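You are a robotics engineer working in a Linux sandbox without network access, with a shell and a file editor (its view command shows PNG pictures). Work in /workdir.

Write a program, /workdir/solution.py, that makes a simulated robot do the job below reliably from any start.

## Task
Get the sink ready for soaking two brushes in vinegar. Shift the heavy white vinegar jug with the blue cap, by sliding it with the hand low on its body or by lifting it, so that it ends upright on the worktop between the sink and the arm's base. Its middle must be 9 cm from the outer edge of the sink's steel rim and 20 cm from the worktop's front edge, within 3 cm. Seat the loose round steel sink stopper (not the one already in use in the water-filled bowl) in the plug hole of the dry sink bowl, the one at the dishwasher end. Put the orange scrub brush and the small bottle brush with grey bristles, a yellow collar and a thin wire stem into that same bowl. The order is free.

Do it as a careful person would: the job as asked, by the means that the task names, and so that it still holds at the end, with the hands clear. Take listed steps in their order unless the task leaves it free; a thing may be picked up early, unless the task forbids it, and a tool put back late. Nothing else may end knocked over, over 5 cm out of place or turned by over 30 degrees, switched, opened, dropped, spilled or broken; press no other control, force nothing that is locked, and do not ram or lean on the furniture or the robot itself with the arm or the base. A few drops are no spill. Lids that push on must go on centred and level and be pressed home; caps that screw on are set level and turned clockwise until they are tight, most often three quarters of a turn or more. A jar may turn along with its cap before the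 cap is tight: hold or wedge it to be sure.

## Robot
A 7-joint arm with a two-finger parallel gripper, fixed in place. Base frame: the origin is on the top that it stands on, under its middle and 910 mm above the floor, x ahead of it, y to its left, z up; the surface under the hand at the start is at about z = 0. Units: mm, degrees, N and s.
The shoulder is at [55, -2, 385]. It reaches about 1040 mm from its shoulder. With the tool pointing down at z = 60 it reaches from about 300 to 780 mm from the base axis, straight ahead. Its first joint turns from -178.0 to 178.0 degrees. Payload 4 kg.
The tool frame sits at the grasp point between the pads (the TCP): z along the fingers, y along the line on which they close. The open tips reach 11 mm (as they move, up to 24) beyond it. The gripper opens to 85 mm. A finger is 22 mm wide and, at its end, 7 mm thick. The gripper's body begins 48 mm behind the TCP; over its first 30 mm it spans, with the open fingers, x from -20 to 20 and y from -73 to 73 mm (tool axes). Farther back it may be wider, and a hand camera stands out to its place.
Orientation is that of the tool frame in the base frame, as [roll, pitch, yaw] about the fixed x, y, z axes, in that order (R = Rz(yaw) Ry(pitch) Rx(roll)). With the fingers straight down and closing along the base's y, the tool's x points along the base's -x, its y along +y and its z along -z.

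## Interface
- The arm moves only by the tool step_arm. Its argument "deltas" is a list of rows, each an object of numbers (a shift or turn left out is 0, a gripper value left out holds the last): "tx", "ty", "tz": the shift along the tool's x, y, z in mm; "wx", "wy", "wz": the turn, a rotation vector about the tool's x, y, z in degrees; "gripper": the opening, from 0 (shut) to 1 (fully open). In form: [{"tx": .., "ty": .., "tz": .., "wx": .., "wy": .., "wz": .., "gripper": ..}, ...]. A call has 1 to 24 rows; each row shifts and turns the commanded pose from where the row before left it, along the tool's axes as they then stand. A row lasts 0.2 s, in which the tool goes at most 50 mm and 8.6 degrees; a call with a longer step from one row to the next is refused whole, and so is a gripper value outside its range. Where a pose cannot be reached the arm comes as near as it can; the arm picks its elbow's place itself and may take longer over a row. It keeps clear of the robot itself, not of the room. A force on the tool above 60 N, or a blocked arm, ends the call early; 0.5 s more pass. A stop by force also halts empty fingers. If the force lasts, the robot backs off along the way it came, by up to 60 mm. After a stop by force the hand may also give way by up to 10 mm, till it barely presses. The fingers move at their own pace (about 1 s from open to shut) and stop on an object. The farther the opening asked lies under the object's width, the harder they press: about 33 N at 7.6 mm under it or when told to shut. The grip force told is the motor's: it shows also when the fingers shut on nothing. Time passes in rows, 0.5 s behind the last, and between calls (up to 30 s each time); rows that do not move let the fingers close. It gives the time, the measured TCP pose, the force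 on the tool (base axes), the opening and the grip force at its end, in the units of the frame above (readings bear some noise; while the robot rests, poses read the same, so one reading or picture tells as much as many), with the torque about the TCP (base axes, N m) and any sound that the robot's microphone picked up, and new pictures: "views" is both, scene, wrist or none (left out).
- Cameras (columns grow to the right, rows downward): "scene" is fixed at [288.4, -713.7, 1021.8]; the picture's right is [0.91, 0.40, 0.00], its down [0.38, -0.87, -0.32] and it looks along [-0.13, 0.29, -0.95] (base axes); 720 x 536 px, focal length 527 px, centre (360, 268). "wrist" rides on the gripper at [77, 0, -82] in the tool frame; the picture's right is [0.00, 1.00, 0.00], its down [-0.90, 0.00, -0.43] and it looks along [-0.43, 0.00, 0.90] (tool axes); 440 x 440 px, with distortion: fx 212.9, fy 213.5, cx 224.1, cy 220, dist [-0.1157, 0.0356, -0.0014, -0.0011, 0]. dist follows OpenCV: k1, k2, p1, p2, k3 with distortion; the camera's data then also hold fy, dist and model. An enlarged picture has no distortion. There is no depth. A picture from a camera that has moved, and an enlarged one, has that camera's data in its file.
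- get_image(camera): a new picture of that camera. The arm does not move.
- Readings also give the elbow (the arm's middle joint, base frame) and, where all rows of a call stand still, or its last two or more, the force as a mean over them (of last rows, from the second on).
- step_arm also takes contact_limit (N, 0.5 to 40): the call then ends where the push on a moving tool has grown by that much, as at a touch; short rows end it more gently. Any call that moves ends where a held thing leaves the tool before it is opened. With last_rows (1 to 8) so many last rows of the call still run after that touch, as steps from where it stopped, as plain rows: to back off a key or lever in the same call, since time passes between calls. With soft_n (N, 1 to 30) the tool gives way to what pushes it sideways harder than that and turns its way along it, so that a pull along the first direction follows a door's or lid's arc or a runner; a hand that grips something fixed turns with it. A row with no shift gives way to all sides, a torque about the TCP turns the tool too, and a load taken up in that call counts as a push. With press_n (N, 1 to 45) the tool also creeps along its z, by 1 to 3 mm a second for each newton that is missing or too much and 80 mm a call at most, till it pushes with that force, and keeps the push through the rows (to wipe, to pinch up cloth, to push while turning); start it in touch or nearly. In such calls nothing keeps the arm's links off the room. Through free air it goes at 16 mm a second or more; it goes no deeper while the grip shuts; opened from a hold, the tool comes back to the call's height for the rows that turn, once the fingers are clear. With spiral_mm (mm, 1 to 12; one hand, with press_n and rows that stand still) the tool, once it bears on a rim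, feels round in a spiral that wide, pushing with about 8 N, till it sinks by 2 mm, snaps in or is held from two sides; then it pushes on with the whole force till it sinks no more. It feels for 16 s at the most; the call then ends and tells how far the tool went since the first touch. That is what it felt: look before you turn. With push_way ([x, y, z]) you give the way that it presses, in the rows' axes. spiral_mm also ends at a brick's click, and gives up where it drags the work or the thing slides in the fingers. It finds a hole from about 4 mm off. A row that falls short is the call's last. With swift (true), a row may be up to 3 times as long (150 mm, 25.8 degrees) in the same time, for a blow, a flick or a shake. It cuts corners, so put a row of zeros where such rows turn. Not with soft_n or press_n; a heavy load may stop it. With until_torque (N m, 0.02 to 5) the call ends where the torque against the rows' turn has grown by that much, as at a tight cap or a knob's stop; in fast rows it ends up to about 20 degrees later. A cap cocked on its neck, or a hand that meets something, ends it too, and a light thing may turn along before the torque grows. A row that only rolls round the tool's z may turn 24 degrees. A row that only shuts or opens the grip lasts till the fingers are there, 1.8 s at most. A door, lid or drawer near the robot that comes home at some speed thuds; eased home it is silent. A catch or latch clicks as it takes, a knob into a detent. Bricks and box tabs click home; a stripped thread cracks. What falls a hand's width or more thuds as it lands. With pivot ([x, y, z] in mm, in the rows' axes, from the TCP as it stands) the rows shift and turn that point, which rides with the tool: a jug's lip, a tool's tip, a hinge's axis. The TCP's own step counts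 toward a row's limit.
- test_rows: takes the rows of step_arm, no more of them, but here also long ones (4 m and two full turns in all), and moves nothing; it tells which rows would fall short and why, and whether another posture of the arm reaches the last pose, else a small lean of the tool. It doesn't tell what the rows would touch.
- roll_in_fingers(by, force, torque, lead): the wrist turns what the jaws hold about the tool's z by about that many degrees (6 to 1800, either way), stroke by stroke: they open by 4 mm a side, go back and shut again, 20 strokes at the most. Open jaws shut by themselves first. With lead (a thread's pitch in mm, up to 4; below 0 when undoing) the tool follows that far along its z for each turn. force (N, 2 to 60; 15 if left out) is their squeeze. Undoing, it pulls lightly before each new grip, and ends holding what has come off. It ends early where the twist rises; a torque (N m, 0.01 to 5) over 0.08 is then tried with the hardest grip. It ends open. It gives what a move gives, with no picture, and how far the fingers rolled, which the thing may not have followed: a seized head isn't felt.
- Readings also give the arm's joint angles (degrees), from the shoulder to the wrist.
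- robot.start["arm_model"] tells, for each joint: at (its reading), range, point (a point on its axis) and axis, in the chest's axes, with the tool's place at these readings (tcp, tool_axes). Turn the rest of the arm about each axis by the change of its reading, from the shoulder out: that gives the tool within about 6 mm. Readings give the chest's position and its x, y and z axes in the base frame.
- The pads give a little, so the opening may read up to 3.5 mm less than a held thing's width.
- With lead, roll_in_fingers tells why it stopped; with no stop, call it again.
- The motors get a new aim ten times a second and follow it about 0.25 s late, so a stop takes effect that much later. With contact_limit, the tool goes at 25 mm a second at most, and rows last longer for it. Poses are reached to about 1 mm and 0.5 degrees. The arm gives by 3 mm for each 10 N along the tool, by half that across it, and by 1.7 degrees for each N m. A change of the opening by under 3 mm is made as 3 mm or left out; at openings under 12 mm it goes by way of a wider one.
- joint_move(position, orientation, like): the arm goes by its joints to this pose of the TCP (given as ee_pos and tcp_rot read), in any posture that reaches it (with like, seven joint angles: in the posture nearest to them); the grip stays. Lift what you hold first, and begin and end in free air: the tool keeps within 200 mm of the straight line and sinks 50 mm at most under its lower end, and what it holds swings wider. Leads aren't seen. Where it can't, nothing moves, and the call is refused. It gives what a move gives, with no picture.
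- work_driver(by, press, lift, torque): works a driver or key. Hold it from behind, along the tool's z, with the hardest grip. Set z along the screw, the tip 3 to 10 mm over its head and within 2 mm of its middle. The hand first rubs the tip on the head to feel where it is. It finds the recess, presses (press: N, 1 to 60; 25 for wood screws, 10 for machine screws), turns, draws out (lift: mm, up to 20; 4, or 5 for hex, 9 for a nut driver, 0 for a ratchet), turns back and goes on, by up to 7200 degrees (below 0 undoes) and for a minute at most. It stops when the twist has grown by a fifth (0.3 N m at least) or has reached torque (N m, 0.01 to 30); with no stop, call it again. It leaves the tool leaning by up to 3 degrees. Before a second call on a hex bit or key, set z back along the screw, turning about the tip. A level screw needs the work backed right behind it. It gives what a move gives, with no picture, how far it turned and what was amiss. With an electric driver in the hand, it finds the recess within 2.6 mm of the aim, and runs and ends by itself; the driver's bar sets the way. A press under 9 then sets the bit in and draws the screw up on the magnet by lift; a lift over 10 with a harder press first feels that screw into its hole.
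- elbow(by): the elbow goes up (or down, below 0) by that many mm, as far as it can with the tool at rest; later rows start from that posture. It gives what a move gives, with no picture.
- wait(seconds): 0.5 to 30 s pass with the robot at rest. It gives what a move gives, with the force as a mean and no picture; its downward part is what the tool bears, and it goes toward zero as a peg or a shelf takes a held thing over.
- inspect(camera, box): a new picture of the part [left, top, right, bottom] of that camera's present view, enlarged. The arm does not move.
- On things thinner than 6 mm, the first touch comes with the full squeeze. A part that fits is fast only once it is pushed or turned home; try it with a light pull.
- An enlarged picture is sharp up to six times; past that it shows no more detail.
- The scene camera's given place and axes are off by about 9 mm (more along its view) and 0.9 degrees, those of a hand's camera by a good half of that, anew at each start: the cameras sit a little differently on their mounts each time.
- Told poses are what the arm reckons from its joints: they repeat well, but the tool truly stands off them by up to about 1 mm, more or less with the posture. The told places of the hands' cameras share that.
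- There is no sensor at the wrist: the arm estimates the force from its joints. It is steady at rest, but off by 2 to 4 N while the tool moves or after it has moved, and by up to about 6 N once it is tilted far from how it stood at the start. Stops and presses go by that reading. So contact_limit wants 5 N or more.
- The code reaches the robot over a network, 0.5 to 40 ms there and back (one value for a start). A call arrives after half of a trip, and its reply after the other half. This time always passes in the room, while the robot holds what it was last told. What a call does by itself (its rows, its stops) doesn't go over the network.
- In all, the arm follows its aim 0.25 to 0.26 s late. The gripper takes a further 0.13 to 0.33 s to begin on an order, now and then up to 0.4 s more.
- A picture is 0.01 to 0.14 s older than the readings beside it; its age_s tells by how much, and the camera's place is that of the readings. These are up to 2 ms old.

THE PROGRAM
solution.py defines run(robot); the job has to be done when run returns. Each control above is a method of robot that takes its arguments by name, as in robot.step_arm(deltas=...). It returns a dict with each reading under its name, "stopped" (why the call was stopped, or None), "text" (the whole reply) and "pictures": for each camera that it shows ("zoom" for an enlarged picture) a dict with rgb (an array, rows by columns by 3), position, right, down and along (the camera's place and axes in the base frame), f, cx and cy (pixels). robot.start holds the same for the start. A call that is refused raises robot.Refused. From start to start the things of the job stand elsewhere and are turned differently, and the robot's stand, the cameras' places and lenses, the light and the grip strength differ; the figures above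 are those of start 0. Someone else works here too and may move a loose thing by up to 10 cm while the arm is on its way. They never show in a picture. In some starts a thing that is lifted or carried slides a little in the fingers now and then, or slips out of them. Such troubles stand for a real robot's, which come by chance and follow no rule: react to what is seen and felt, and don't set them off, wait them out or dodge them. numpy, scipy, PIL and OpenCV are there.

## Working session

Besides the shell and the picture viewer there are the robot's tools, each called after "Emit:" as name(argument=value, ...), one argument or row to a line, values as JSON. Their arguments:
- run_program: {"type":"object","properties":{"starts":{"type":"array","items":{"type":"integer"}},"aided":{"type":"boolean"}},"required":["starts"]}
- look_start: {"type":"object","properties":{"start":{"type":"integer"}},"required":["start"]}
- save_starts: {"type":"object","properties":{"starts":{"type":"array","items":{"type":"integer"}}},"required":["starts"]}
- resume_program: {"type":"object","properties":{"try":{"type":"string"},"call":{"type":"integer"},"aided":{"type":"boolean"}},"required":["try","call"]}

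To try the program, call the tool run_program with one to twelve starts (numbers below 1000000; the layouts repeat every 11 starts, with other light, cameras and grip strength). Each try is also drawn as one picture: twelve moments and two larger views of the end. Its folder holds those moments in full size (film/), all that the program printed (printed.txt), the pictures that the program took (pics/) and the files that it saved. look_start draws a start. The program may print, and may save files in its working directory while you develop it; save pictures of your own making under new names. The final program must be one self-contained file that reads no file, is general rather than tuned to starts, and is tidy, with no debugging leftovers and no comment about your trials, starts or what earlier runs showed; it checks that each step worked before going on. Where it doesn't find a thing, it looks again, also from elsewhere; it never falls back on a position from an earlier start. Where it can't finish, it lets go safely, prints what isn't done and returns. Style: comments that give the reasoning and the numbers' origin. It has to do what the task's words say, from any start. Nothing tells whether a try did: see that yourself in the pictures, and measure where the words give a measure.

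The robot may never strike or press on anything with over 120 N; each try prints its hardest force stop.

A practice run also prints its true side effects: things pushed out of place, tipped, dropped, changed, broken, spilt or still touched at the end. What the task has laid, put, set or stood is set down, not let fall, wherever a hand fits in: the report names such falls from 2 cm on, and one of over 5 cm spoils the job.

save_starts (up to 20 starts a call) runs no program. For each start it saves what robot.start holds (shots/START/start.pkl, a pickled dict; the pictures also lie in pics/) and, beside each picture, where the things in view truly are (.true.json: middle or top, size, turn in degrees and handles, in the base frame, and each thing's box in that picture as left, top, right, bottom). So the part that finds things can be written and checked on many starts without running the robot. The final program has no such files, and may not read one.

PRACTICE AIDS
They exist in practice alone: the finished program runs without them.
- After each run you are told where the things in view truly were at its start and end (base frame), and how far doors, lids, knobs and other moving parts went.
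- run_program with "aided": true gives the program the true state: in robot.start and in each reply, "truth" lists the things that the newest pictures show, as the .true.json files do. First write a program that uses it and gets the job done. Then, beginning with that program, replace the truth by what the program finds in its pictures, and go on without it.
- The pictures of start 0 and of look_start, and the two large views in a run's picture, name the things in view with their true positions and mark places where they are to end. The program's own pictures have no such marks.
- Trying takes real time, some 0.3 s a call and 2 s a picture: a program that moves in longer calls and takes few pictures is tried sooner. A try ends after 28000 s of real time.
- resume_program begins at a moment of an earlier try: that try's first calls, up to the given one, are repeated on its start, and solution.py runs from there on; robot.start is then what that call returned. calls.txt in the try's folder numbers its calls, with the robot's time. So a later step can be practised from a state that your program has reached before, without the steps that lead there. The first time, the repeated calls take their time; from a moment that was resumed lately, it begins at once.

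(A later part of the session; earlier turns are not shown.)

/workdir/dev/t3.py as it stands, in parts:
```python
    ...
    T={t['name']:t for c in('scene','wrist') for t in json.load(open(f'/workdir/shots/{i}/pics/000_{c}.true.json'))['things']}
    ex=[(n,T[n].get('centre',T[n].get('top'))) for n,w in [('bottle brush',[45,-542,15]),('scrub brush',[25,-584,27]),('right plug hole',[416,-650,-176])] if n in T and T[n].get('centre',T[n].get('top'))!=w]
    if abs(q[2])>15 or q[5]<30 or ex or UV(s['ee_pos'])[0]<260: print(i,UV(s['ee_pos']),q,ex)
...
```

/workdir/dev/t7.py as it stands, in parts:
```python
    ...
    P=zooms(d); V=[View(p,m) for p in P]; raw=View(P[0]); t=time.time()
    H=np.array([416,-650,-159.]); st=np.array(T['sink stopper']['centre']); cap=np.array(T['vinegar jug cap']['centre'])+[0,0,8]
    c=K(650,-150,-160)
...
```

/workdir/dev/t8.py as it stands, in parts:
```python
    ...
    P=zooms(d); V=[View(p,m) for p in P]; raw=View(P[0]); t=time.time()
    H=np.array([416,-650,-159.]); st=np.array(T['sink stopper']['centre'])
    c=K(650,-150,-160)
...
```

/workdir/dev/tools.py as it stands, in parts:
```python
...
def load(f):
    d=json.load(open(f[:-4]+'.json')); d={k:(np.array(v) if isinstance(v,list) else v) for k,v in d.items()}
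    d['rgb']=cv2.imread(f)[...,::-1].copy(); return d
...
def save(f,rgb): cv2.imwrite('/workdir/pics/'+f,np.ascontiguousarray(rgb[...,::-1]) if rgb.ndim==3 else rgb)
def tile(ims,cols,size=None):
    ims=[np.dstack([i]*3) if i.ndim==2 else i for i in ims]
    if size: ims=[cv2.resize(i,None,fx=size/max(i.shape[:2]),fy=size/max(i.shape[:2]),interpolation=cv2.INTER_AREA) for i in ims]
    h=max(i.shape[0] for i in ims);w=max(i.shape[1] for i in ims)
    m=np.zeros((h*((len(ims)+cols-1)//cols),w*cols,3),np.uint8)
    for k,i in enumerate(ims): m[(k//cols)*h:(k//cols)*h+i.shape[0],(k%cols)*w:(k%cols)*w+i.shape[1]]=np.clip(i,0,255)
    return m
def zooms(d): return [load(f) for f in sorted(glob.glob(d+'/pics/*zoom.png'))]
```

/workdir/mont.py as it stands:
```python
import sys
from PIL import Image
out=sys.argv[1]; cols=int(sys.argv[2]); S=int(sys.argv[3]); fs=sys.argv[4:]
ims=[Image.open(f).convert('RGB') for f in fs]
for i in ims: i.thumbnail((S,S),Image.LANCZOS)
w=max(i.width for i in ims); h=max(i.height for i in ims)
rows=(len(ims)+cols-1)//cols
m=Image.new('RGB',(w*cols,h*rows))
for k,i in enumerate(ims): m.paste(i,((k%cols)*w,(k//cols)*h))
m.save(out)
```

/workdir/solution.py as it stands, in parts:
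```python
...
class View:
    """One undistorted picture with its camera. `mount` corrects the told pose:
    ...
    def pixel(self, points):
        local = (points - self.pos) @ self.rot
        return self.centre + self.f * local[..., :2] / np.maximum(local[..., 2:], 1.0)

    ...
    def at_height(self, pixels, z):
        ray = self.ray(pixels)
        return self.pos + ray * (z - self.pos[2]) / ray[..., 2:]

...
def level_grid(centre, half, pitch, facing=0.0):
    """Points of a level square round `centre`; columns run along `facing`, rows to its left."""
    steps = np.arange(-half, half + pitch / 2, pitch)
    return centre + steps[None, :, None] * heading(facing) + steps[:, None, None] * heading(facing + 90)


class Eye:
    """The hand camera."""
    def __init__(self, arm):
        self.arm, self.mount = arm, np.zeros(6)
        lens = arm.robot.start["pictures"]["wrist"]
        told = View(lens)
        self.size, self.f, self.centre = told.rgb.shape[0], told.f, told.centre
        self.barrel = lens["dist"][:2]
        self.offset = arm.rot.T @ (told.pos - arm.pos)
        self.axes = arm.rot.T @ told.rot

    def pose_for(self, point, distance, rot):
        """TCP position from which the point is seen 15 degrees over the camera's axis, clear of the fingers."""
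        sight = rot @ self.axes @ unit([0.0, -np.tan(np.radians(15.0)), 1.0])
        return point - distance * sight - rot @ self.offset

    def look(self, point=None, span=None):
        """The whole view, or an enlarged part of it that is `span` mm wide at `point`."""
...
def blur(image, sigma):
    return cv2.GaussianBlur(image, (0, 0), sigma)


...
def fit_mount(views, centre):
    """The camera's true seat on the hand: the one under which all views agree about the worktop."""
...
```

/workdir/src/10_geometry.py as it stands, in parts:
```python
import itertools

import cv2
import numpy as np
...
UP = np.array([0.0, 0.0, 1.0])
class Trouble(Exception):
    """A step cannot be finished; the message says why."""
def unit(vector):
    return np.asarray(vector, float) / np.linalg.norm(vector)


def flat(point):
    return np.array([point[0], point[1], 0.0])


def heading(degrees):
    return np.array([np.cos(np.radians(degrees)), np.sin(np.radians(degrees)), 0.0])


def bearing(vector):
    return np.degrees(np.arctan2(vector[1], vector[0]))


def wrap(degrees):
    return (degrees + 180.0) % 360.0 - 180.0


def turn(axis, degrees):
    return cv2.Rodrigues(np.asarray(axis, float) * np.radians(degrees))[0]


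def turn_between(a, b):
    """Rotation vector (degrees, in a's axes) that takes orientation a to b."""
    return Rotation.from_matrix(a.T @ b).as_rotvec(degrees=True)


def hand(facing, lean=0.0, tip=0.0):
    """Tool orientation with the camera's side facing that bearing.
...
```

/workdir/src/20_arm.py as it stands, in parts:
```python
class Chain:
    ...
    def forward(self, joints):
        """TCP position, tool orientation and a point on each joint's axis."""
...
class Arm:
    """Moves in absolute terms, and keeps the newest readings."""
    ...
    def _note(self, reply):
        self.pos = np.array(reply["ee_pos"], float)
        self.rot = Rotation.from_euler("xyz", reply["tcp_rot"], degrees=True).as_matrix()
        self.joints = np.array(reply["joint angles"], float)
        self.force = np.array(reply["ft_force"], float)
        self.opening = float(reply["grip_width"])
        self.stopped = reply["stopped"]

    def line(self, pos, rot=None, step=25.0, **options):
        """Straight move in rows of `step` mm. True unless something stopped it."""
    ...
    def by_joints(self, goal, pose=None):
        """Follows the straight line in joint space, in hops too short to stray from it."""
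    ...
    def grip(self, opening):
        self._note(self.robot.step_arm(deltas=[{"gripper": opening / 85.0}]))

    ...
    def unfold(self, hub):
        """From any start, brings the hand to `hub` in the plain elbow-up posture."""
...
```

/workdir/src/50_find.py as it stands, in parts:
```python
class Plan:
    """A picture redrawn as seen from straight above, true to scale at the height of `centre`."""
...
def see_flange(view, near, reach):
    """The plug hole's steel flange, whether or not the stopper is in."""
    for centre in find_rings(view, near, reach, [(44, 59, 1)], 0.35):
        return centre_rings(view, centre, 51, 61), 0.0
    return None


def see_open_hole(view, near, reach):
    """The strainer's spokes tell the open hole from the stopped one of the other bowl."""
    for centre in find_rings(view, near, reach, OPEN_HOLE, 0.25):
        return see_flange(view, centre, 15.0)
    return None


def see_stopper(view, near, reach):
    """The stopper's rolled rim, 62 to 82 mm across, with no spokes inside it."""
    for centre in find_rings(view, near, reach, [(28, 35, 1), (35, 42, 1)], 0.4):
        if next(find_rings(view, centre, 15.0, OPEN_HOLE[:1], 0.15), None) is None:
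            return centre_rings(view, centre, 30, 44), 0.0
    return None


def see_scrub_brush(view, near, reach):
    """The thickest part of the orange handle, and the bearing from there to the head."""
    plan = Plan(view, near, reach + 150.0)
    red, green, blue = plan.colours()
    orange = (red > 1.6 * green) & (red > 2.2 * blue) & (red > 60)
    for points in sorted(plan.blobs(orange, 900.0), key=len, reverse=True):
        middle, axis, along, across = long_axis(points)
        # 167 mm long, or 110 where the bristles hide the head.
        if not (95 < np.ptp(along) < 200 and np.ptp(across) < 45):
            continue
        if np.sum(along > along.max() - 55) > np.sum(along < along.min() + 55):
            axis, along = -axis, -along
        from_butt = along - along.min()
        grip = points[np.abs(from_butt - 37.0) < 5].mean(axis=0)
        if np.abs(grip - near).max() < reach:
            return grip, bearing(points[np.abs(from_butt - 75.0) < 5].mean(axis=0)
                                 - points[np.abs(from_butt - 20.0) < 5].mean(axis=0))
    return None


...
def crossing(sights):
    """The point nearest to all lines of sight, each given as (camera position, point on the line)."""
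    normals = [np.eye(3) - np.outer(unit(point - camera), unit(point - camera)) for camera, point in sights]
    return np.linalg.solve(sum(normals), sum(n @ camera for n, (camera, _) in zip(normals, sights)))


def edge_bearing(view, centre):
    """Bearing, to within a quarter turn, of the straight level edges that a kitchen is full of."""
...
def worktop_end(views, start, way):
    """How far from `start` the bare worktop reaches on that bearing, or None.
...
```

```bash
cd /workdir; cat > src/25_room.py <<'EOF'
def box_gap(points, low, high):
    """Distance of points from a box, below 0 inside it."""
    beyond = np.maximum(np.asarray(low) - points, points - np.asarray(high))
    return np.linalg.norm(np.maximum(beyond, 0.0), axis=-1) + np.minimum(beyond.max(axis=-1), 0.0)


class Room:
    """The fixtures that the arm must keep off, hung on the plug hole as the camera finds it.

    The sink's frame has its origin over the hole at worktop height; its first axis runs along
    the worktop away from the arm and its second toward the front edge. Sizes in that frame
    were measured on this make of sink and tap, from pictures redrawn to scale.
    """

    FLOOR = -159.0
    WALL = -335.0
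    ROUGH_RIM, ROUGH_FRONT = -200.0, 300.0  # only to aim the camera by; both are then measured

    def __init__(self, hole, along):
        self.hole, self.along, self.jug = hole, along, None
        self.axes = np.array([heading(along), heading(along + 90), UP])

    def point(self, ahead, aside, z=0.0):
        return flat(self.hole) + np.array([ahead, aside, z]) @ self.axes

    def local(self, points):
        return (points - flat(self.hole)) @ self.axes.T

    def inside_bowl(self, points):
        """How far points lie inside the bowl's opening: 372 by 430 mm, with corners of 90 mm radius."""
        return 90.0 - box_gap(self.local(points)[..., :2], [-85, -145], [107, 105])

    def surface(self, point):
        return self.FLOOR if self.inside_bowl(point) > 0 else 0.0

    def gaps(self, points):
        """Distance from the nearest of worktop, bowl, wall, tap and jug."""
        local, z = self.local(points), points[:, 2]
        inside = self.inside_bowl(points) + 0.15 * np.minimum(z, 0.0)  # the bowl's walls slope inward
        sink = np.where(z > 0, np.hypot(z, np.maximum(inside, 0.0)), np.minimum(inside, z - self.FLOOR))
        gaps = [sink, local[:, 1] - self.WALL, box_gap(local, [5, self.WALL, 145], [300, -30, 900])]
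        if self.jug is not None:
            # Its handle stands out 92 mm up to a height of 270; above that there is only the cap.
            polar = np.column_stack([np.linalg.norm(flat(self.jug) - points * [1, 1, 0], axis=1), z])
            gaps += [box_gap(polar, [-92, -200], [92, 270]), box_gap(polar, [-25, 0], [25, self.jug[2]])]
        return np.min(gaps, axis=0)

    def clutter_gaps(self, points):
        """Distance from the strip along the wall where bottles and tall brushes are kept."""
        return box_gap(self.local(points)[:, 1:], [-900, -200], [self.WALL + 90, 270])


class Pilot:
    """Chooses postures and ways that keep the arm, the hand and its load off the room."""

    # Balls (x, y, z, radius in tool axes) round the palm, the wrist, the camera and its fittings.
    BODY = [(0, 0, -75, 40), (0, 0, -120, 46), (0, 0, -170, 46), (0, 0, -220, 46), (0, 0, -265, 46),
            (0, 0, -309, 60), (85, 0, -95, 22), (58, 28, -160, 25), (58, -28, -160, 25), (-58, 0, -90, 26)]

    def __init__(self, arm, room):
        self.arm, self.room = arm, room
        self.load = []  # balls round what the hand carries

    def hand_balls(self, pos, rot, opening, tips=True):
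        """World centres and radii. Without `tips`, the parts that are meant to come close are left out."""
        finger = [(opening / 2 + 14, -20, 14), (48 + opening / 8, -62, 17)] + tips * [(opening / 2 + 4, 12, 12)]
        balls = np.array(self.BODY + [(0, side * y, z, radius) for y, z, radius in finger for side in (-1, 1)]
                         + tips * self.load, float)
        return pos + balls[:, :3] @ rot.T, balls[:, 3]

    def hand_gaps(self, pos, rot, opening, tips=True):
        """The hand's distance from the fixtures, and from the clutter along the wall."""
        centres, radii = self.hand_balls(pos, rot, opening, tips)
        return np.min(self.room.gaps(centres) - radii), np.min(self.room.clutter_gaps(centres) - radii)

    def link_gap(self, joints):
        shoulder, elbow, wrist = self.arm.chain.forward(joints)[2][[1, 3, 5]]
        centres = np.r_[np.linspace(shoulder, elbow, 12)[2:], np.linspace(elbow, wrist, 9)]
        return np.min(self.room.gaps(centres)) - 47.0  # the links' radius

    def posture(self, pos, rot):
        """Joint angles with the links 10 mm clear, the elbow swung aside if need be; or None."""
        for swing in (0.0, 20.0, -20.0, 35.0, -35.0):
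            joints = self.arm.chain.posture(pos, rot, swing)
            if joints is None and swing == 0.0:
                break
            # Lower than -10 degrees at the shoulder, the arm folds back too near its own base.
            if joints is not None and joints[1] > -10.0 and self.link_gap(joints) > 10.0:
                return joints
        return None

    def is_free(self, pos, rot):
        return min(self.hand_gaps(pos, rot, self.arm.opening)) > 15.0 and self.posture(pos, rot) is not None

    def is_clear(self, stations):
        """Whether the way through these postures keeps 15 mm off; near its ends it need only gain room."""
        path = np.concatenate([np.linspace(a, b, int(np.abs(b - a).max() / 3.0) + 8)
                               for a, b in zip(stations, stations[1:])])
        poses = [self.arm.chain.forward(joints)[:2] for joints in path]
        gaps = np.array([(*self.hand_gaps(*pose, self.arm.opening), self.link_gap(joints))
                         for pose, joints in zip(poses, path)])
        gone = np.cumsum(np.r_[0.0, np.abs(np.diff(path, axis=0)).max(axis=1)])[:, None]
        needed = np.minimum(15.0, np.minimum(gaps[0] + 0.3 * gone, gaps[-1] + 0.3 * (gone[-1] - gone)))
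        return bool(np.all(gaps > needed - 3.0))

    def go(self, pos, rot):
        """Goes there directly, or else by the lowest clear detour over the bowl's near edge."""
        arm, goal = self.arm, self.posture(pos, rot)
        if goal is None:
            raise Trouble("a pose is out of reach")
        for detour in self.detours(pos, rot):
            stations = [self.posture(*pose) for pose in detour] + [goal]
            if all(joints is not None for joints in stations) and self.is_clear([arm.joints] + stations):
                if not all(arm.by_joints(joints, pose) for joints, pose in zip(stations, detour + [(pos, rot)])):
                    raise Trouble(arm.stopped)
                return
        raise Trouble("there is no clear way")

    def detours(self, pos, rot):
        yield []
        here, turned = self.arm.pos, self.arm.rot
        for z in (100.0, 180.0, 280.0, 400.0):
            middle = self.room.point(Room.ROUGH_RIM, 0.0, z)
            rise = [(flat(here) + max(z, here[2]) * UP, turned)]
            sink = [(flat(pos) + max(z, pos[2]) * UP, rot)]
            yield from ([(middle, rot)], [(middle, turned), (middle, rot)], rise + sink,
                        rise + [(middle, turned), (middle, rot)] + sink)


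EOF
cat > src/60_job.py <<'EOF'
class Thing(NamedTuple):
    """What is known of a thing beforehand: its make, not its place. Lengths in mm."""

    name: str
    see: Callable
    height: float  # of the point that `see` gives, over the surface that the thing rests on
    width: float  # between the pads
    gape: float  # the opening to come down with; the neighbours leave little more
    depth: float  # how far the fingertips go past the point
    leans: tuple  # of the hand, best first
    tips: tuple = (0,)
    offset: float = 0.0  # from the point to the pads' middle, along the thing
    body: tuple = (0.0, 0.0, 0.0)  # from where to where it reaches along its bearing, and its radius


# The arm reaches the bowl's floor only with the hand leaning, and a thing that is to lie level
# there must be picked up with that same lean. The stopper is held by its 16 mm ball knob.
STOPPER = Thing("sink stopper", see_stopper, 14, 16, 28, 0, (18, 22, 15, 26), body=(0, 0, 41))
# The caddy's lip stops one finger early, the more so the more the hand leans or tips.
SCRUB_BRUSH = Thing("scrub brush", see_scrub_brush, 10, 24, 36, 6, (10, 15, 20), (0, 6, -6), body=(-40, 128, 15))
# The pads are 22 mm wide and the bristles begin 13 mm from the collar's middle.
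BOTTLE_BRUSH = Thing("bottle brush", see_bottle_brush, 12, 6, 17, 7, (14, 19), (0, 6, -6, 12, -12), 10, (-62, 112, 17))
# The cap is 17 mm high; the fingertips go 5 mm past it and stay well over the jug's shoulder.
JUG = Thing("vinegar jug", see_jug, 317, 46, 70, 22, (0,))

HOVER = 140.0  # from this far back along the tool, the camera sees a thing whole, over the fingers
ATTEMPTS = 5


def tcp_for(thing, point, way, rot):
    """Where the TCP is when the thing is held at `point`."""
    tips = 24.0 - 13.0 * (thing.width / 85.0) ** 2  # they reach 24 mm past the TCP shut, 11 open
    return point + thing.offset * heading(way) + (thing.depth - tips) * rot[:, 2]


class Job:
    def __init__(self, robot):
        self.arm = Arm(robot)
        self.eye = Eye(self.arm)
        self.room = self.pilot = self.jug_goal = None
        self.last_seen = {}

    # ---- Getting to know the room

    def find_sink(self):
        """Finds the open plug hole from high up, starting where the fixed camera is aimed."""
        scene = View(self.arm.robot.start["pictures"]["scene"])
        way = bearing(scene.at_height(scene.centre, 0.0))
        # At this height the fingertips pass over anything that stands on a worktop.
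        self.arm.unfold(420.0 * heading(way) + 450.0 * UP)
        for swing, radius in itertools.product((0, 15, -15), (420.0, 480.0)):
            pose = radius * heading(way + swing) + 450.0 * UP, hand(way + swing, 25)
            if not self.arm.by_joints(self.arm.chain.posture(*pose), pose):
                raise Trouble(self.arm.stopped)
            for aside in (0, 15, -15):
                spot = 780.0 * heading(way + swing + aside) + Room.FLOOR * UP  # about the end of the arm's reach
                found = see_open_hole(self.eye.look(spot, 440.0), spot, 160.0)
                found = found and see_open_hole(self.eye.look(found[0], 200.0), found[0], 30.0)
                if found:
                    hole = found[0]
                    edges = edge_bearing(self.eye.look(), 0.85 * flat(hole))
                    return Room(hole, bearing(hole) + (edges - bearing(hole) + 45.0) % 90.0 - 45.0)
        raise Trouble("no open plug hole is in sight")

    def survey(self):
        """Calibrates the hand camera on the bare worktop, and measures the hole and the jug's goal."""
        self.room = room = self.find_sink()
        self.pilot = Pilot(self.arm, room)
        self.search(JUG)
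        corner = room.point(Room.ROUGH_RIM - 70.0, Room.ROUGH_FRONT - 150.0)
        views = []
        for skew in (0.0, 25.0, -25.0):
            # The camera's seat on the hand shows only in views that differ in turn, lean and distance.
            for distance, facing, lean, tip in ((480, 0, 10, 0), (490, -70, 5, 0), (500, 70, 5, 0),
                                                (480, 0, -8, 0), (600, 0, 12, 10)):
                rot = hand(bearing(corner) + facing + skew, lean, tip)
                pos = self.eye.pose_for(corner, distance, rot)
                if self.pilot.is_free(pos, rot):
                    self.pilot.go(pos, rot)
                    views.append(self.eye.look(corner, 440.0))
            mount = fit_mount(views, corner) if len(views) > 3 else None
            rim, front = (worktop_end(views, corner - 20.0 * axis, bearing(axis)) for axis in room.axes[:2])
            if mount is not None and rim and front:
                break
        else:
            raise Trouble("the sink's rim and the worktop's edge cannot be measured")
        self.eye.mount = mount
        self.jug_goal = corner + np.array([rim - 20.0 - 90.0, front - 20.0 - 200.0, 0.0]) @ room.axes
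        for side in (0, 1, -1):
            found = see_flange(self.view_of(room.hole, 420.0, 190.0, side), room.hole, 35.0)
            if found:
                room.hole = found[0]
                return
        raise Trouble("the plug hole is not seen from close by")

    # ---- Looking for things

    def view_of(self, point, distance, span, side=0):
        """An enlarged view from as nearly straight above as the room allows; `side` moves the standpoint."""
        poses = itertools.product((0, 60, 120, 200), (10, 18, 26, 2), (0, 30, -30, 60, -60))
        for extra, lean, facing in sorted(poses, key=lambda p: p[0] + 8 * abs(p[1] - 10) + abs(p[2])):
            rot = hand(bearing(point) + facing, lean, 14.0 * side)
            pos = self.eye.pose_for(point, distance + extra, rot)
            if self.pilot.is_free(pos, rot):
                self.pilot.go(pos, rot)
                return self.eye.look(point, span)
        return None

    def search(self, thing):
        """Looks where the thing was last, then all over the worktop and the bowl, then again from the sides."""
        room = self.room
        if thing is JUG:
            spots = [room.point(ahead, aside) for ahead, aside in ((-400, 60), (-300, -80), (-520, -80))]
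            distance, span, reach = 300.0, 500.0, 180.0
        else:
            spots = [room.point(ahead, aside) for aside in (-180, -10, 160) for ahead in (-290, -460)]
            spots += [room.point(ahead, aside, Room.FLOOR) for aside in (60, -90) for ahead in (-50, 70)]
            distance, span, reach = 420.0, 340.0, 110.0
        if thing in self.last_seen:
            last = flat(self.last_seen[thing]) + room.surface(self.last_seen[thing]) * UP
            spots = sorted(spots + [last], key=lambda spot: np.linalg.norm(flat(spot - last)))
        for side, spot in itertools.product((0, 1, -1), spots):
            near = spot + thing.height * UP
            view = self.view_of(near, distance, span, side)
            found = view and thing.see(view, near, reach)
            if found:
                # What is seen past the rim may lie on another surface than the one looked at.
                point = view.at_height(view.pixel(found[0]), room.surface(found[0]) + thing.height)
                self.note(thing, point)
                return point, found[1]
        raise Trouble("it is nowhere to be seen")

    def note(self, thing, point):
        self.last_seen[thing] = point
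        if thing is JUG:
            self.room.jug = point

    def take_aim(self, thing, point, way, rot):
        """Fixes the point in space from two places. The second is the hover, so the newest look comes last."""
        hover = tcp_for(thing, point, way, rot) - HOVER * rot[:, 2]
        shifts = [side * 100.0 * rot[:, axis] + rise * UP for rise in (0, 80, 160) for axis in (1, 0) for side in (1, -1)]
        aside = next((hover + shift for shift in shifts if self.pilot.is_free(hover + shift, rot)), None)
        if aside is None:
            raise Trouble("there is no room to look at it")
        sights = []
        for pos in (aside, hover):
            self.pilot.go(pos, rot)
            view = self.eye.look(point + sum(thing.body[:2]) / 2 * heading(way), 150.0 + np.ptp(thing.body[:2]) / 2)
            found = thing.see(view, point, 35.0)
            if not found:
                raise Trouble("it is no longer where it was seen")
            sights.append((view.pos, found[0]))
        fixed = crossing(sights)
        height = fixed[2] - self.room.surface(fixed) - thing.height
        apart = max(np.linalg.norm(np.cross(unit(seen - camera), fixed - camera)) for camera, seen in sights)
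        if apart > 2.0 or not -25.0 < height < 45.0:
            raise Trouble("two looks at it disagree")
        self.note(thing, fixed)
        return fixed, found[1]

    # ---- Planning

    def fits(self, thing, point, way, rot):
        """Whether the arm can bring the hand down on, or with, a thing there."""
        pos = tcp_for(thing, point, way, rot)
        stops = [pos - back * rot[:, 2] for back in (0.0, HOVER / 2, HOVER)]
        return (all(self.pilot.hand_gaps(stop, rot, thing.gape, tips=False)[0] > 3.0 for stop in stops)
                and all(self.pilot.posture(stop, rot) is not None for stop in stops[::2]))

    def plan(self, thing, point, way, places):
        """The best grip (tool orientation) that also serves for one of the places (point, bearing, cost)."""
        def cost(grip):
            twist, lean, tip = grip
            rot = hand(way + twist, lean, tip)
            gap, clutter = self.pilot.hand_gaps(tcp_for(thing, point, way, rot), rot, thing.gape, tips=False)
            return (0.05 * abs(twist) + 4 * thing.leans.index(lean) + 0.4 * abs(tip)
                    - min(gap, 25.0) - 0.5 * min(clutter, 15.0))

        twists = range(-90, 91, 15) if thing is STOPPER else (0, 180)
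        for twist, lean, tip in sorted(itertools.product(twists, thing.leans, thing.tips), key=cost):
            rot = hand(way + twist, lean, tip)
            if not self.fits(thing, point, way, rot):
                continue
            # The farther the hand faces from straight out, the less its lean helps the arm to reach.
            ranked = sorted(places, key=lambda p: p[2] + 0.03 * abs(wrap(p[1] + twist - bearing(p[0]))))
            for place, place_way, _ in ranked[:400]:
                # A few degrees more lean let a brush down on one end first, which does no harm.
                for extra in (0,) if thing is STOPPER else (0, 5):
                    place_rot = hand(place_way + twist, lean + extra)
                    if self.fits(thing, place, place_way, place_rot):
                        return rot, tcp_for(thing, place, place_way, place_rot), place_rot
        raise Trouble("no grip suits both where it lies and where it is to go")

    def free_places(self, thing, view):
        """Places on the bowl's flat floor, costed by how near the brush would come to anything there."""
        plan = Plan(view, self.room.point(0, 0, Room.FLOOR + 8.0), 220.0)
        image = np.log(plan.rgb.astype(np.float32) + 20.0)
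        # Bare steel shades off smoothly; anything that lies on it has a sharp outline.
        sharp = np.abs(blur(image, 1.0) - blur(image, 2.5)).max(axis=-1) > 0.06
        bare = ~sharp & plan.valid & (self.room.inside_bowl(plan.grid) > 50.0)
        room_left = ndimage.distance_transform_edt(bare) * plan.pitch
        start, end, radius = thing.body
        along = np.r_[np.linspace(start + radius, end - radius, 10), thing.offset]
        radii = np.r_[np.full(10, radius), thing.gape / 2 + 12.0]
        points = level_grid(self.room.point(0, 0, Room.FLOOR + thing.height), 168.0, 12.0, self.room.along).reshape(-1, 3)
        places = []
        for way in self.room.along + np.arange(0, 360, 15):
            body = points[:, None] + along[:, None] * heading(way)
            cells = (body - plan.grid[0, 0]) / plan.pitch
            spare = ndimage.map_coordinates(room_left, [cells[..., 1], cells[..., 0]], order=0) - radii
            costs = 4.0 * np.mean(np.maximum(10.0 - spare, 0.0), axis=1) + 0.03 * np.linalg.norm(points, axis=1)
            on_floor = self.room.inside_bowl(body).min(axis=1) > 50.0 + radius
            places += [(point, way, cost) for point, cost in zip(points[on_floor], costs[on_floor])]
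        return places

    # ---- Handling

    def feel_down(self, pos, way_down, beyond=0.0, limit=6.0):
        """Goes to `pos`, slowly at the end, and stops at a touch. Returns how far short it ended."""
        arm = self.arm
        if arm.line(pos - 20.0 * way_down, contact_limit=limit + 4.0):
            arm.line(pos + beyond * way_down, step=2.5, contact_limit=limit)
        if arm.dropped:
            raise Trouble("it slipped out of the fingers")
        return (pos - arm.pos) @ way_down

    def back_off(self):
        self.arm.line(self.arm.pos - HOVER * self.arm.rot[:, 2])

    def grasp(self, thing, point, way, rot):
        """Takes a last aim, comes down and shuts the fingers. Returns the thing's point and bearing."""
        arm = self.arm
        arm.grip(thing.gape)
        point, seen_way = self.take_aim(thing, point, way, rot)
        if thing in (SCRUB_BRUSH, BOTTLE_BRUSH):
            if abs(wrap(seen_way - way)) > 15.0:
                raise Trouble("it lies otherwise than it was seen")
            rot, way = turn(UP, wrap(seen_way - way)) @ rot, seen_way
        pos = tcp_for(thing, point, way, rot)
        arm.line(pos - 80.0 * rot[:, 2], rot, contact_limit=10.0)
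        if self.feel_down(pos, rot[:, 2]) > 7.0:
            self.back_off()
            raise Trouble("the fingers met something on the way down")
        arm.grip(0.0)
        if not 0.4 * thing.width < arm.opening < thing.width + 6.0:
            self.release(thing)
            raise Trouble("the fingers did not shut on it")
        return point, seen_way

    def release(self, thing):
        self.pilot.load = []
        self.arm.grip(thing.gape)
        self.back_off()

    def move_to_bowl(self, thing, places):
        arm, pilot = self.arm, self.pilot
        point, way = self.search(thing)
        if thing is STOPPER:
            way = bearing(point)  # it is round, so the hand may face the easiest way
        rot, place, place_rot = self.plan(thing, point, way, places)
        point, way = self.grasp(thing, point, way, rot)
        picked = arm.pos, arm.rot
        start, end, radius = thing.body
        pilot.load = [(*(point + along * heading(way) - arm.pos) @ arm.rot, radius) for along in np.linspace(start, end, 6)]
        try:
            if not arm.line(arm.pos - 90.0 * arm.rot[:, 2], step=12.0):
                raise Trouble(arm.stopped)
            pilot.go(place - HOVER * place_rot[:, 2], place_rot)
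            # The last stretch is straight down, so that nothing is dragged over the steel.
            arm.line(place + 45.0 * UP, contact_limit=10.0)
            if arm.stopped or self.feel_down(place, -UP, 12.0, 10.0 if thing is STOPPER else 6.0) > 40.0:
                raise Trouble(arm.stopped)
            self.note(thing, arm.pos)
        except Trouble:
            if arm.dropped:
                self.note(thing, arm.pos)
            else:
                self.put_back(*picked)
            raise
        finally:
            self.release(thing)

    def put_back(self, pos, rot):
        """Sets the load down where it was taken from, which is known to be free."""
        self.back_off()
        self.pilot.go(pos - 90.0 * rot[:, 2], rot)
        self.feel_down(pos, rot[:, 2], 3.0)

    # ---- The steps. Each looks first; it returns True if it is done, and else has one go.

    def seat_stopper(self):
        hole = self.room.hole
        for side in (0, 1):
            view = self.view_of(hole, 420.0, 190.0, side)
            # Seated, its rim lies 3 mm under the bowl's floor and is concentric with the flange.
            found = view and see_stopper(view, hole - 3.0 * UP, 20.0)
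            if found and np.linalg.norm(flat(found[0] - hole)) < 3.0:
                return True
            if not found:
                break
        self.move_to_bowl(STOPPER, [(hole - 3.0 * UP, way, 0.0) for way in bearing(hole) + np.arange(-45, 46, 15)])
        return False

    def lay_brush(self, brush):
        middle = self.room.point(10, 0, Room.FLOOR + brush.height)
        view = self.view_of(middle, 440.0, 380.0)
        if view is None:
            raise Trouble("the bowl cannot be looked into")
        last = self.last_seen.get(brush)
        if last is not None and self.room.surface(last) < 0:
            point, _ = self.search(brush)
            if self.room.surface(point) < 0:
                return True
        self.move_to_bowl(brush, self.free_places(brush, view))
        return False

    def shift_jug(self):
        arm = self.arm
        cap, handle = self.search(JUG)
        way = min((handle + 90, handle - 90), key=lambda facing: abs(wrap(facing - bearing(cap))))
        rot = hand(way)
        cap, handle = self.take_aim(JUG, cap, way, rot)
        if abs(cap[2] - JUG.height) > 12.0:
            raise Trouble("it is not upright")
        # The middle of its outline lies 22 mm from the cap toward the handle; halfway serves for both.
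        if np.linalg.norm(flat(cap + 11.0 * heading(handle) - self.jug_goal)) < 12.0:
            return True
        cap, handle = self.grasp(JUG, cap, way, rot)
        self.room.jug = None
        rest = arm.pos + flat(self.jug_goal - cap - 11.0 * heading(handle))
        try:
            # Carried 12 mm over the worktop, it stays on its feet if it should slip.
            if arm.line(arm.pos + 15.0 * UP, step=4.0):
                arm.line(rest + 13.0 * UP, contact_limit=12.0)
            if not arm.dropped:
                self.feel_down(flat(arm.pos) + rest[2] * UP, -UP, 3.0, 14.0)
        finally:
            self.note(JUG, flat(arm.pos) + JUG.height * UP)
            self.release(JUG)
        return False


def run(robot):
    job = Job(robot)
    try:
        job.survey()
    except Trouble as trouble:
        print(f"Nothing is done: {trouble}.")
        return
    # The stopper goes in while the hole is free. The jug comes last: at its goal it is in the forearm's way.
    steps = {"seating the stopper": job.seat_stopper,
             "putting the scrub brush into the bowl": lambda: job.lay_brush(SCRUB_BRUSH),
             "putting the bottle brush into the bowl": lambda: job.lay_brush(BOTTLE_BRUSH),
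             "shifting the jug": job.shift_jug}
    for name, step in steps.items():
        for _ in range(ATTEMPTS + 1):
            try:
                if step():
                    print(f"Done: {name}.")
                    break
            except Trouble as trouble:
                print(f"While {name}: {trouble}.")
        else:
            print(f"NOT done: {name}.")
EOF
python3 - <<'EOF'
s=open('/workdir/src/10_geometry.py').read()
s=s.replace("import itertools\n","import itertools\nfrom typing import Callable, NamedTuple\n")
open('/workdir/src/10_geometry.py','w').write(s)
s=open('/workdir/src/20_arm.py').read()
s=s.replace('''        self.stopped = reply["stopped"]
''','''        self.stopped = reply["stopped"]
        self.dropped = "left the tool" in (self.stopped or "")
''')
open('/workdir/src/20_arm.py','w').write(s)
s=open('/workdir/src/50_find.py').read()
s=s.replace("np.abs(from_butt - 37.0)","np.abs(from_butt - 40.0)")
open('/workdir/src/50_find.py','w').write(s)
EOF
cat > dev/dbg.py <<'EOF'


# ---- development tracing
import time as _time
np.set_printoptions(suppress=True,precision=1,linewidth=200)
def K(u,v,z=0): return np.array([(u+v)*.70711,(v-u)*.70711,z])
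def UV(p): return np.array([(p[0]-p[1])*.70711,(p[0]+p[1])*.70711,p[2]])
_log=[]
def _fmt(x):
    if isinstance(x,Thing): return x.name
    if isinstance(x,np.ndarray) and x.shape==(3,): return str(UV(x))
    if isinstance(x,np.ndarray) and x.shape==(3,3):
        f=bearing(np.cross(x[:,1],-UP)); t=np.degrees(np.arcsin(-x[2,1])); l=turn_between(hand(f,0,t),x)[1]; return f'hand({f:.0f},{l:.0f},{t:.0f})'
    if isinstance(x,tuple): return '('+', '.join(map(_fmt,x))+')'
    if isinstance(x,list): return f'[{len(x)}]'
    if isinstance(x,float): return f'{x:.1f}'
    if isinstance(x,Room): return f'Room {UV(x.hole)} {x.along:.1f}'
    return '.' if isinstance(x,View) else str(x)
def _trace(cls,name,extra=lambda s:''):
    f=getattr(cls,name)
    def g(self,*a,**k):
        t=_time.process_time()
        try: r=f(self,*a,**k)
        except Trouble as e:
            _log.append(f'{name}{_fmt(a)} !! {e} {extra(self)}'); raise
        _log.append(f'{name}{_fmt(a)} -> {_fmt(r)} {extra(self)} cpu{_time.process_time()-t:.0f}'); return r
    setattr(cls,name,g)
for _n in ('find_sink','search','take_aim','plan','put_back'): _trace(Job,_n)
_trace(Job,'survey',lambda s:f'goal {_fmt(s.jug_goal)} hole {_fmt(s.room and s.room.hole)} mount {s.eye.mount}')
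_trace(Job,'feel_down',lambda s:f'F{UV(s.arm.force)} w{s.arm.opening} q{s.arm.joints.round()}')
_trace(Job,'grasp',lambda s:f'w{s.arm.opening}')
_note0=Arm._note
def _note(self,reply):
    _note0(self,reply)
    if self.stopped and 'as much as was asked' not in self.stopped: _log.append(f'  STOP t{reply["clock"]} {UV(self.pos)} w{self.opening} {self.stopped[:90]}')
    for k in reply:
        if 'sound' in k and reply[k]: _log.append(f'  SOUND t{reply["clock"]} {UV(self.pos)} {reply[k]}')
Arm._note=_note
_bj=Arm.by_joints
def _by_joints(self,goal,pose=None):
    r=_bj(self,goal,pose)
    if r and np.abs(self.joints-goal).max()>15: _log.append(f'  POSTURE {goal} got {self.joints}')
    return r
Arm.by_joints=_by_joints
_run=run
def run(robot):
    try: _run(robot)
    finally: open('trace.txt','w').write('\n'.join(_log)+'\n')
EOF
cat > build.sh <<'EOF'
#!/bin/bash
cd /workdir; cat src/[0-9]*.py "$@" > solution.py; python3 -m pyflakes solution.py 2>/dev/null; python3 -c "import ast;ast.parse(open('solution.py').read())"
EOF
chmod +x build.sh; ./build.sh dev/dbg.py
cd dev; cat > t11.py <<'EOF'
from tools import *
class R: pass
r=R(); r.start=start(3); j=Job(r); j.room=Room(np.array([416,-650,-159.]),-45.); j.pilot=Pilot(j.arm,j.room); j.room.jug=K(337,-126,317)
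exec(open('dbg.py').read().split('def _trace')[0])
M=pickle.load(open('mounts.pkl','rb')); d='/workdir/runs/012_start0'
v1=View(zooms(d)[10],M[d]); v2=View(zooms('/workdir/runs/013_start3')[-1])
ims=[]
for th,pt,way,v in [(SCRUB_BRUSH,K(475,-396,29),134,v1),(BOTTLE_BRUSH,K(405,-350,13),-54,v2),(SCRUB_BRUSH,K(450,-250,10),-40,v1)]:
    t=time.time(); pl=j.free_places(th,v); rr=j.plan(th,pt,way,pl); print(_fmt(rr),len(pl),round(time.time()-t,1))
    plan=Plan(v,j.room.point(0,0,-151),220.); image=np.log(plan.rgb.astype(np.float32)+20); im=plan.rgb.copy(); im[np.abs(blur(image,1.0)-blur(image,2.5)).max(axis=-1)>.06]=(255,0,0); im[np.abs(j.room.inside_bowl(plan.grid)-50)<1]=(0,255,0)
    c=rr[1]+20*rr[2][:,2]; e=c+100*unit(flat(rr[2][:,0])); P=[tuple(((x-plan.grid[0,0])/plan.pitch)[:2].astype(int).tolist()) for x in (c,e)]; cv2.line(im,*P,(0,0,255),3); cv2.circle(im,P[0],8,(0,0,255),2); ims.append(im)
save('m1.png',tile(ims,3,440))
H=j.room.hole
for pt in (K(524,-328,14),K(506,-232,14),K(700,-100,-145),K(820,-250,-145)):
    t=time.time()
    try: print(_fmt(j.plan(STOPPER,pt,bearing(pt),[(H-3*UP,w,0.) for w in bearing(H)+np.arange(-45,46,15)])),round(time.time()-t,1))
    except Trouble as e: print(e,round(time.time()-t,1))
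EOF
python3 t11.py
```

```text
(hand(134,10,6), [ 702.8  -69.5 -132.3], hand(-45,10,-0)) 5191 0.9
(hand(-54,14,-6), [ 794.1  -94.6 -131. ], hand(-60,19,-0)) 4910 1.7
(hand(-40,10,6), [ 702.8  -69.5 -132.3], hand(-45,10,-0)) 5191 0.7
(hand(-77,18,-0), [ 746.7 -163.9 -139.6], hand(-57,18,-0)) 0.5
(hand(-25,18,-0), [ 746.7 -163.9 -139.6], hand(-57,18,-0)) 0.6
(hand(7,18,-0), [ 746.5 -165.8 -139.6], hand(-42,18,-0)) 0.5
no grip suits both where it lies and where it is to go 0.1
```

View /workdir/pics/m1.png

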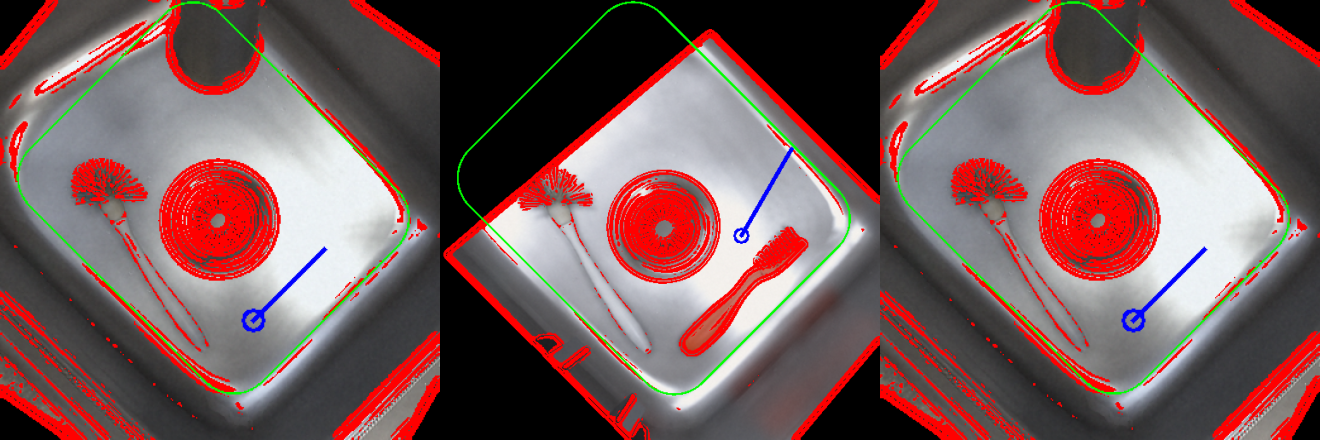

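Emit:
run_program(
  starts=[3],
)

```text
start 3: the program ran to its end; ended at 334 s after 157 calls; force stops 0; side effects: none; picture: runs/014_start3/film.png
truly, at the start (base frame, mm): cleaning vinegar jug middle [169.0, -321.0, 157.0], turned 31.0 degrees; sink-side worktop top [293.0, -364.0, 0.0], turned 135.0 degrees; sink stopper middle [139.0, -603.0, 14.0], turned 135.0 degrees; right plug hole top [416.0, -650.0, -176.0], turned 135.0 degrees; bottle brush middle [45.0, -542.0, 15.0], turned 126.0 degrees; right sink bowl top [411.0, -672.0, -159.0], turned 135.0 degrees; scrub brush middle [25.0, -584.0, 27.0], turned 135.0 degrees; big plastic cup middle [280.0, -175.0, 142.0], turned 180.0 degrees; big plastic cup middle [280.0, -175.0, 122.0], turned 112.0 degrees; big plastic cup middle [280.0, -175.0, 103.0], turned 135.0 degrees; vinegar jug cap middle [149.0, -328.0, 309.0], turned 31.0 degrees
truly, at the end (base frame, mm): cleaning vinegar jug middle [300.0, -377.0, 157.0], turned 31.0 degrees; sink stopper middle [419.0, -650.0, -162.0], turned 157.0 degrees; right plug hole top [416.0, -650.0, -176.0], turned 135.0 degrees; bottle brush middle [45.0, -542.0, 15.0], turned 126.0 degrees; right sink bowl top [411.0, -672.0, -159.0], turned 135.0 degrees; scrub brush middle [487.0, -585.0, -151.0], turned -46.0 degrees; vinegar jug cap middle [279.0, -385.0, 309.0], turned 31.0 degrees; big plastic cup middle [280.0, -175.0, 142.0], turned 180.0 degrees; big plastic cup middle [280.0, -175.0, 122.0], turned 112.0 degrees; big plastic cup middle [280.0, -175.0, 103.0], turned 135.0 degrees; pull-down spray head middle [401.0, -726.0, 198.0], slid to -0.0 (shut 0.0, open 60.0)
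truly, parts that move: pull-down spray head slides from 0 (shut) to 60 (open) mm: -0 at the start, -0 to -0 on the way, -0 at the end; soap dispenser pump slides from 0 (shut) to 14 (open) mm: -0 at the start, -0 to -0 on the way, -0 at the end; tap heat collar turns from 0 (shut) to 60 (open) degrees: 0 at the start, 0 to 0 on the way, 0 at the end; tap lever turns from 0 (shut) to 40 (open) degrees: 0 at the start, 0 to 0 on the way, 0 at the end; spray bottle trigger turns from 0 (shut) to 20 (open) degrees: -0 at the start, -0 to -0 on the way, -0 at the end
Done: seating the stopper.
Done: putting the scrub brush into the bowl.
While putting the bottle brush into the bowl: it is no longer where it was seen.
While putting the bottle brush into the bowl: it is no longer where it was seen.
While putting the bottle brush into the bowl: the arm was blocked (upper arm on something outside); the commanded pose is now the measured one.
While putting the bottle brush into the bowl: the arm was blocked (upper arm on something outside); the commanded pose is now the measured one.
While putting the bottle brush into the bowl: the arm was blocked (upper arm on something outside); the commanded pose is now the measured one.
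While putting the bottle brush into the bowl: the arm was blocked (upper arm on something outside); the commanded pose is now the measured one.
NOT done: putting the bottle brush into the bowl.
Done: shifting the jug.
```

```bash
cd /workdir; cat $(ls -d runs/*/ | tail -1)trace.txt
```

```text
find_sink() -> Room [ 745.5 -161.7 -159. ] -44.7  cpu4
search(vinegar jug) -> ([ 336.2 -123.4  317. ], 28.0)  cpu1
survey() -> None goal [470.  -60.9   0. ] hole [ 752.3 -162.6 -159. ] mount [ 0.7  0.1  0.1 -0.4  7.5 -9.8] cpu15
search(sink stopper) -> ([ 522.4 -325.6   14. ], 0.0)  cpu1
plan(sink stopper, [ 522.4 -325.6   14. ], -76.9, [7]) -> (hand(-77,18,-0), [ 745.2 -161.1 -139.6], hand(-57,18,-0))  cpu0
take_aim(sink stopper, [ 522.4 -325.6   14. ], -76.9, hand(-77,18,-0)) -> ([ 524.2 -324.1   12.3], 0.0)  cpu2
feel_down([ 518.  -320.3   34.7], [ 0.3 -0.2 -1. ]) -> 3.6 F[-1.8  0.7  5.7] w27.9 q[-84.  58.  -1.  94.  -6.  10.  12.] cpu0
grasp(sink stopper, [ 522.4 -325.6   14. ], -76.9, hand(-77,18,-0)) -> ([ 524.2 -324.1   12.3], 0.0) w16.0 cpu2
feel_down([ 745.2 -161.1 -139.6], [ 0. -0. -1.], 12.0, 10.0) -> 1.7 F[-1.   0.1  1.5] w16.0 q[-62.  90.   1.  47.  -6.  25.   9.] cpu0
search(scrub brush) -> ([ 477.2 -395.8   10. ], 133.7)  cpu0
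plan(scrub brush, [ 477.2 -395.8   10. ], 133.7, [5187]) -> (hand(134,10,6), [ 701.   -66.8 -132.3], hand(-45,10,-0))  cpu0
take_aim(scrub brush, [ 477.2 -395.8   10. ], 133.7, hand(134,10,6)) -> ([ 480.7 -398.1   24. ], 134.2)  cpu1
feel_down([ 483.7 -396.4   40.6], [-0.2 -0.1 -1. ]) -> 6.6 F[0.4 0.5 1.4] w35.9 q[ -83.   68.    4.   58.    9.   58. -147.] cpu0
grasp(scrub brush, [ 477.2 -395.8   10. ], 133.7, hand(134,10,6)) -> ([ 480.7 -398.1   24. ], 134.2) w22.8 cpu1
feel_down([ 701.   -66.8 -132.3], [ 0. -0. -1.], 12.0, 6.0) -> 2.2 F[0.6 0.8 0.1] w22.8 q[-55.  85.   0.  56.  -4.  29.  14.] cpu0
search(scrub brush) -> ([ 714.4  -65.1 -149. ], -47.0)  cpu0
search(bottle brush) -> ([ 404.1 -347.    12. ], -53.2)  cpu0
plan(bottle brush, [ 404.1 -347.    12. ], -53.2, [4899]) -> (hand(-53,19,-6), [ 779.7 -247.3 -131.5], hand(-60,24,-0))  cpu5
take_aim(bottle brush, [ 404.1 -347.    12. ], -53.2, hand(-53,19,-6)) !! it is no longer where it was seen 
grasp(bottle brush, [ 404.1 -347.    12. ], -53.2, hand(-53,19,-6)) !! it is no longer where it was seen w17.7
search(bottle brush) -> ([ 407.  -347.7   12. ], -52.7)  cpu0
plan(bottle brush, [ 407.  -347.7   12. ], -52.7, [4899]) -> (hand(-53,19,-6), [ 779.7 -247.3 -131.5], hand(-60,24,-0))  cpu5
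take_aim(bottle brush, [ 407.  -347.7   12. ], -52.7, hand(-53,19,-6)) !! it is no longer where it was seen 
grasp(bottle brush, [ 407.  -347.7   12. ], -52.7, hand(-53,19,-6)) !! it is no longer where it was seen w17.7
search(bottle brush) -> ([ 407.9 -348.3   12. ], -52.3)  cpu0
plan(bottle brush, [ 407.9 -348.3   12. ], -52.3, [4899]) -> (hand(-52,19,-6), [ 779.7 -247.3 -131.5], hand(-60,24,-0))  cpu3
  STOP t213.5 [ 345.2 -317.4  176.3] w17.7 the arm was blocked (upper arm on something outside); the commanded pose is now the measur
take_aim(bottle brush, [ 407.9 -348.3   12. ], -52.3, hand(-52,19,-6)) !! the arm was blocked (upper arm on something outside); the commanded pose is now the measured one 
grasp(bottle brush, [ 407.9 -348.3   12. ], -52.3, hand(-52,19,-6)) !! the arm was blocked (upper arm on something outside); the commanded pose is now the measured one w17.7
search(bottle brush) -> ([ 407.3 -348.8   12. ], -52.7)  cpu0
plan(bottle brush, [ 407.3 -348.8   12. ], -52.7, [4899]) -> (hand(-53,19,-6), [ 779.7 -247.3 -131.5], hand(-60,24,-0))  cpu3
  STOP t236.8 [ 343.  -319.7  175.4] w17.7 the arm was blocked (upper arm on something outside); the commanded pose is now the measur
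take_aim(bottle brush, [ 407.3 -348.8   12. ], -52.7, hand(-53,19,-6)) !! the arm was blocked (upper arm on something outside); the commanded pose is now the measured one 
grasp(bottle brush, [ 407.3 -348.8   12. ], -52.7, hand(-53,19,-6)) !! the arm was blocked (upper arm on something outside); the commanded pose is now the measured one w17.7
search(bottle brush) -> ([ 407.3 -348.3   12. ], -52.9)  cpu0
plan(bottle brush, [ 407.3 -348.3   12. ], -52.9, [4899]) -> (hand(-53,19,-6), [ 779.7 -247.3 -131.5], hand(-60,24,-0))  cpu6
  STOP t263.0 [ 341.7 -318.1  173.8] w17.7 the arm was blocked (upper arm on something outside); the commanded pose is now the measur
take_aim(bottle brush, [ 407.3 -348.3   12. ], -52.9, hand(-53,19,-6)) !! the arm was blocked (upper arm on something outside); the commanded pose is now the measured one 
grasp(bottle brush, [ 407.3 -348.3   12. ], -52.9, hand(-53,19,-6)) !! the arm was blocked (upper arm on something outside); the commanded pose is now the measured one w17.7
search(bottle brush) -> ([ 408.2 -348.5   12. ], -52.8)  cpu0
plan(bottle brush, [ 408.2 -348.5   12. ], -52.8, [4899]) -> (hand(-53,19,-6), [ 779.7 -247.3 -131.5], hand(-60,24,-0))  cpu6
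  STOP t288.4 [ 345.3 -317.   176. ] w17.7 the arm was blocked (upper arm on something outside); the commanded pose is now the measur
take_aim(bottle brush, [ 408.2 -348.5   12. ], -52.8, hand(-53,19,-6)) !! the arm was blocked (upper arm on something outside); the commanded pose is now the measured one 
grasp(bottle brush, [ 408.2 -348.5   12. ], -52.8, hand(-53,19,-6)) !! the arm was blocked (upper arm on something outside); the commanded pose is now the measured one w17.7
search(vinegar jug) -> ([ 334.9 -125.2  317. ], 24.0)  cpu0
take_aim(vinegar jug, [ 334.9 -125.2  317. ], -66.0, hand(-66,0,-0)) -> ([ 335.3 -123.6  314. ], 28.0)  cpu1
take_aim(vinegar jug, [ 335.3 -123.6  314. ], -66.0, hand(-66,0,-0)) -> ([ 335.1 -123.3  312.8], 28.0)  cpu0
feel_down([ 335.1 -123.3  310.9], [ 0.  0. -1.]) -> -0.1 F[ 2.2 -1.2  1.1] w69.9 q[-79.  11.  -5. 114.   1.  56.   7.] cpu0
grasp(vinegar jug, [ 335.3 -123.6  314. ], -66.0, hand(-66,0,-0)) -> ([ 335.1 -123.3  312.8], 28.0) w45.6 cpu1
feel_down([466.8 -73.4 312.8], [ 0. -0. -1.], 3.0, 14.0) -> 0.0 F[ 0.4 -1.4 -1.8] w45.6 q[-67.  23.  -9.  95.   4.  62.  -9.] cpu0
search(vinegar jug) -> ([468.  -72.4 317. ], 20.0)  cpu0
take_aim(vinegar jug, [468.  -72.4 317. ], -70.0, hand(-70,0,-0)) -> ([468.1 -71.4 314. ], 28.0)  cpu0
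```

```bash
cd /workdir; d=runs/014_start3; grep -n -i -B3 -A1 "blocked" $d/calls.txt | cut -c1-260 | head -8; sed -n 1,3p $d/calls.txt | cut -c1-200; ls $d/pics/*zoom.png | head -24 | xargs python3 mont.py pics/m1.png 6 260
```

```text
1 1.4 s joint_move
2 3.5 s joint_move
3 4.8 s joint_move
```

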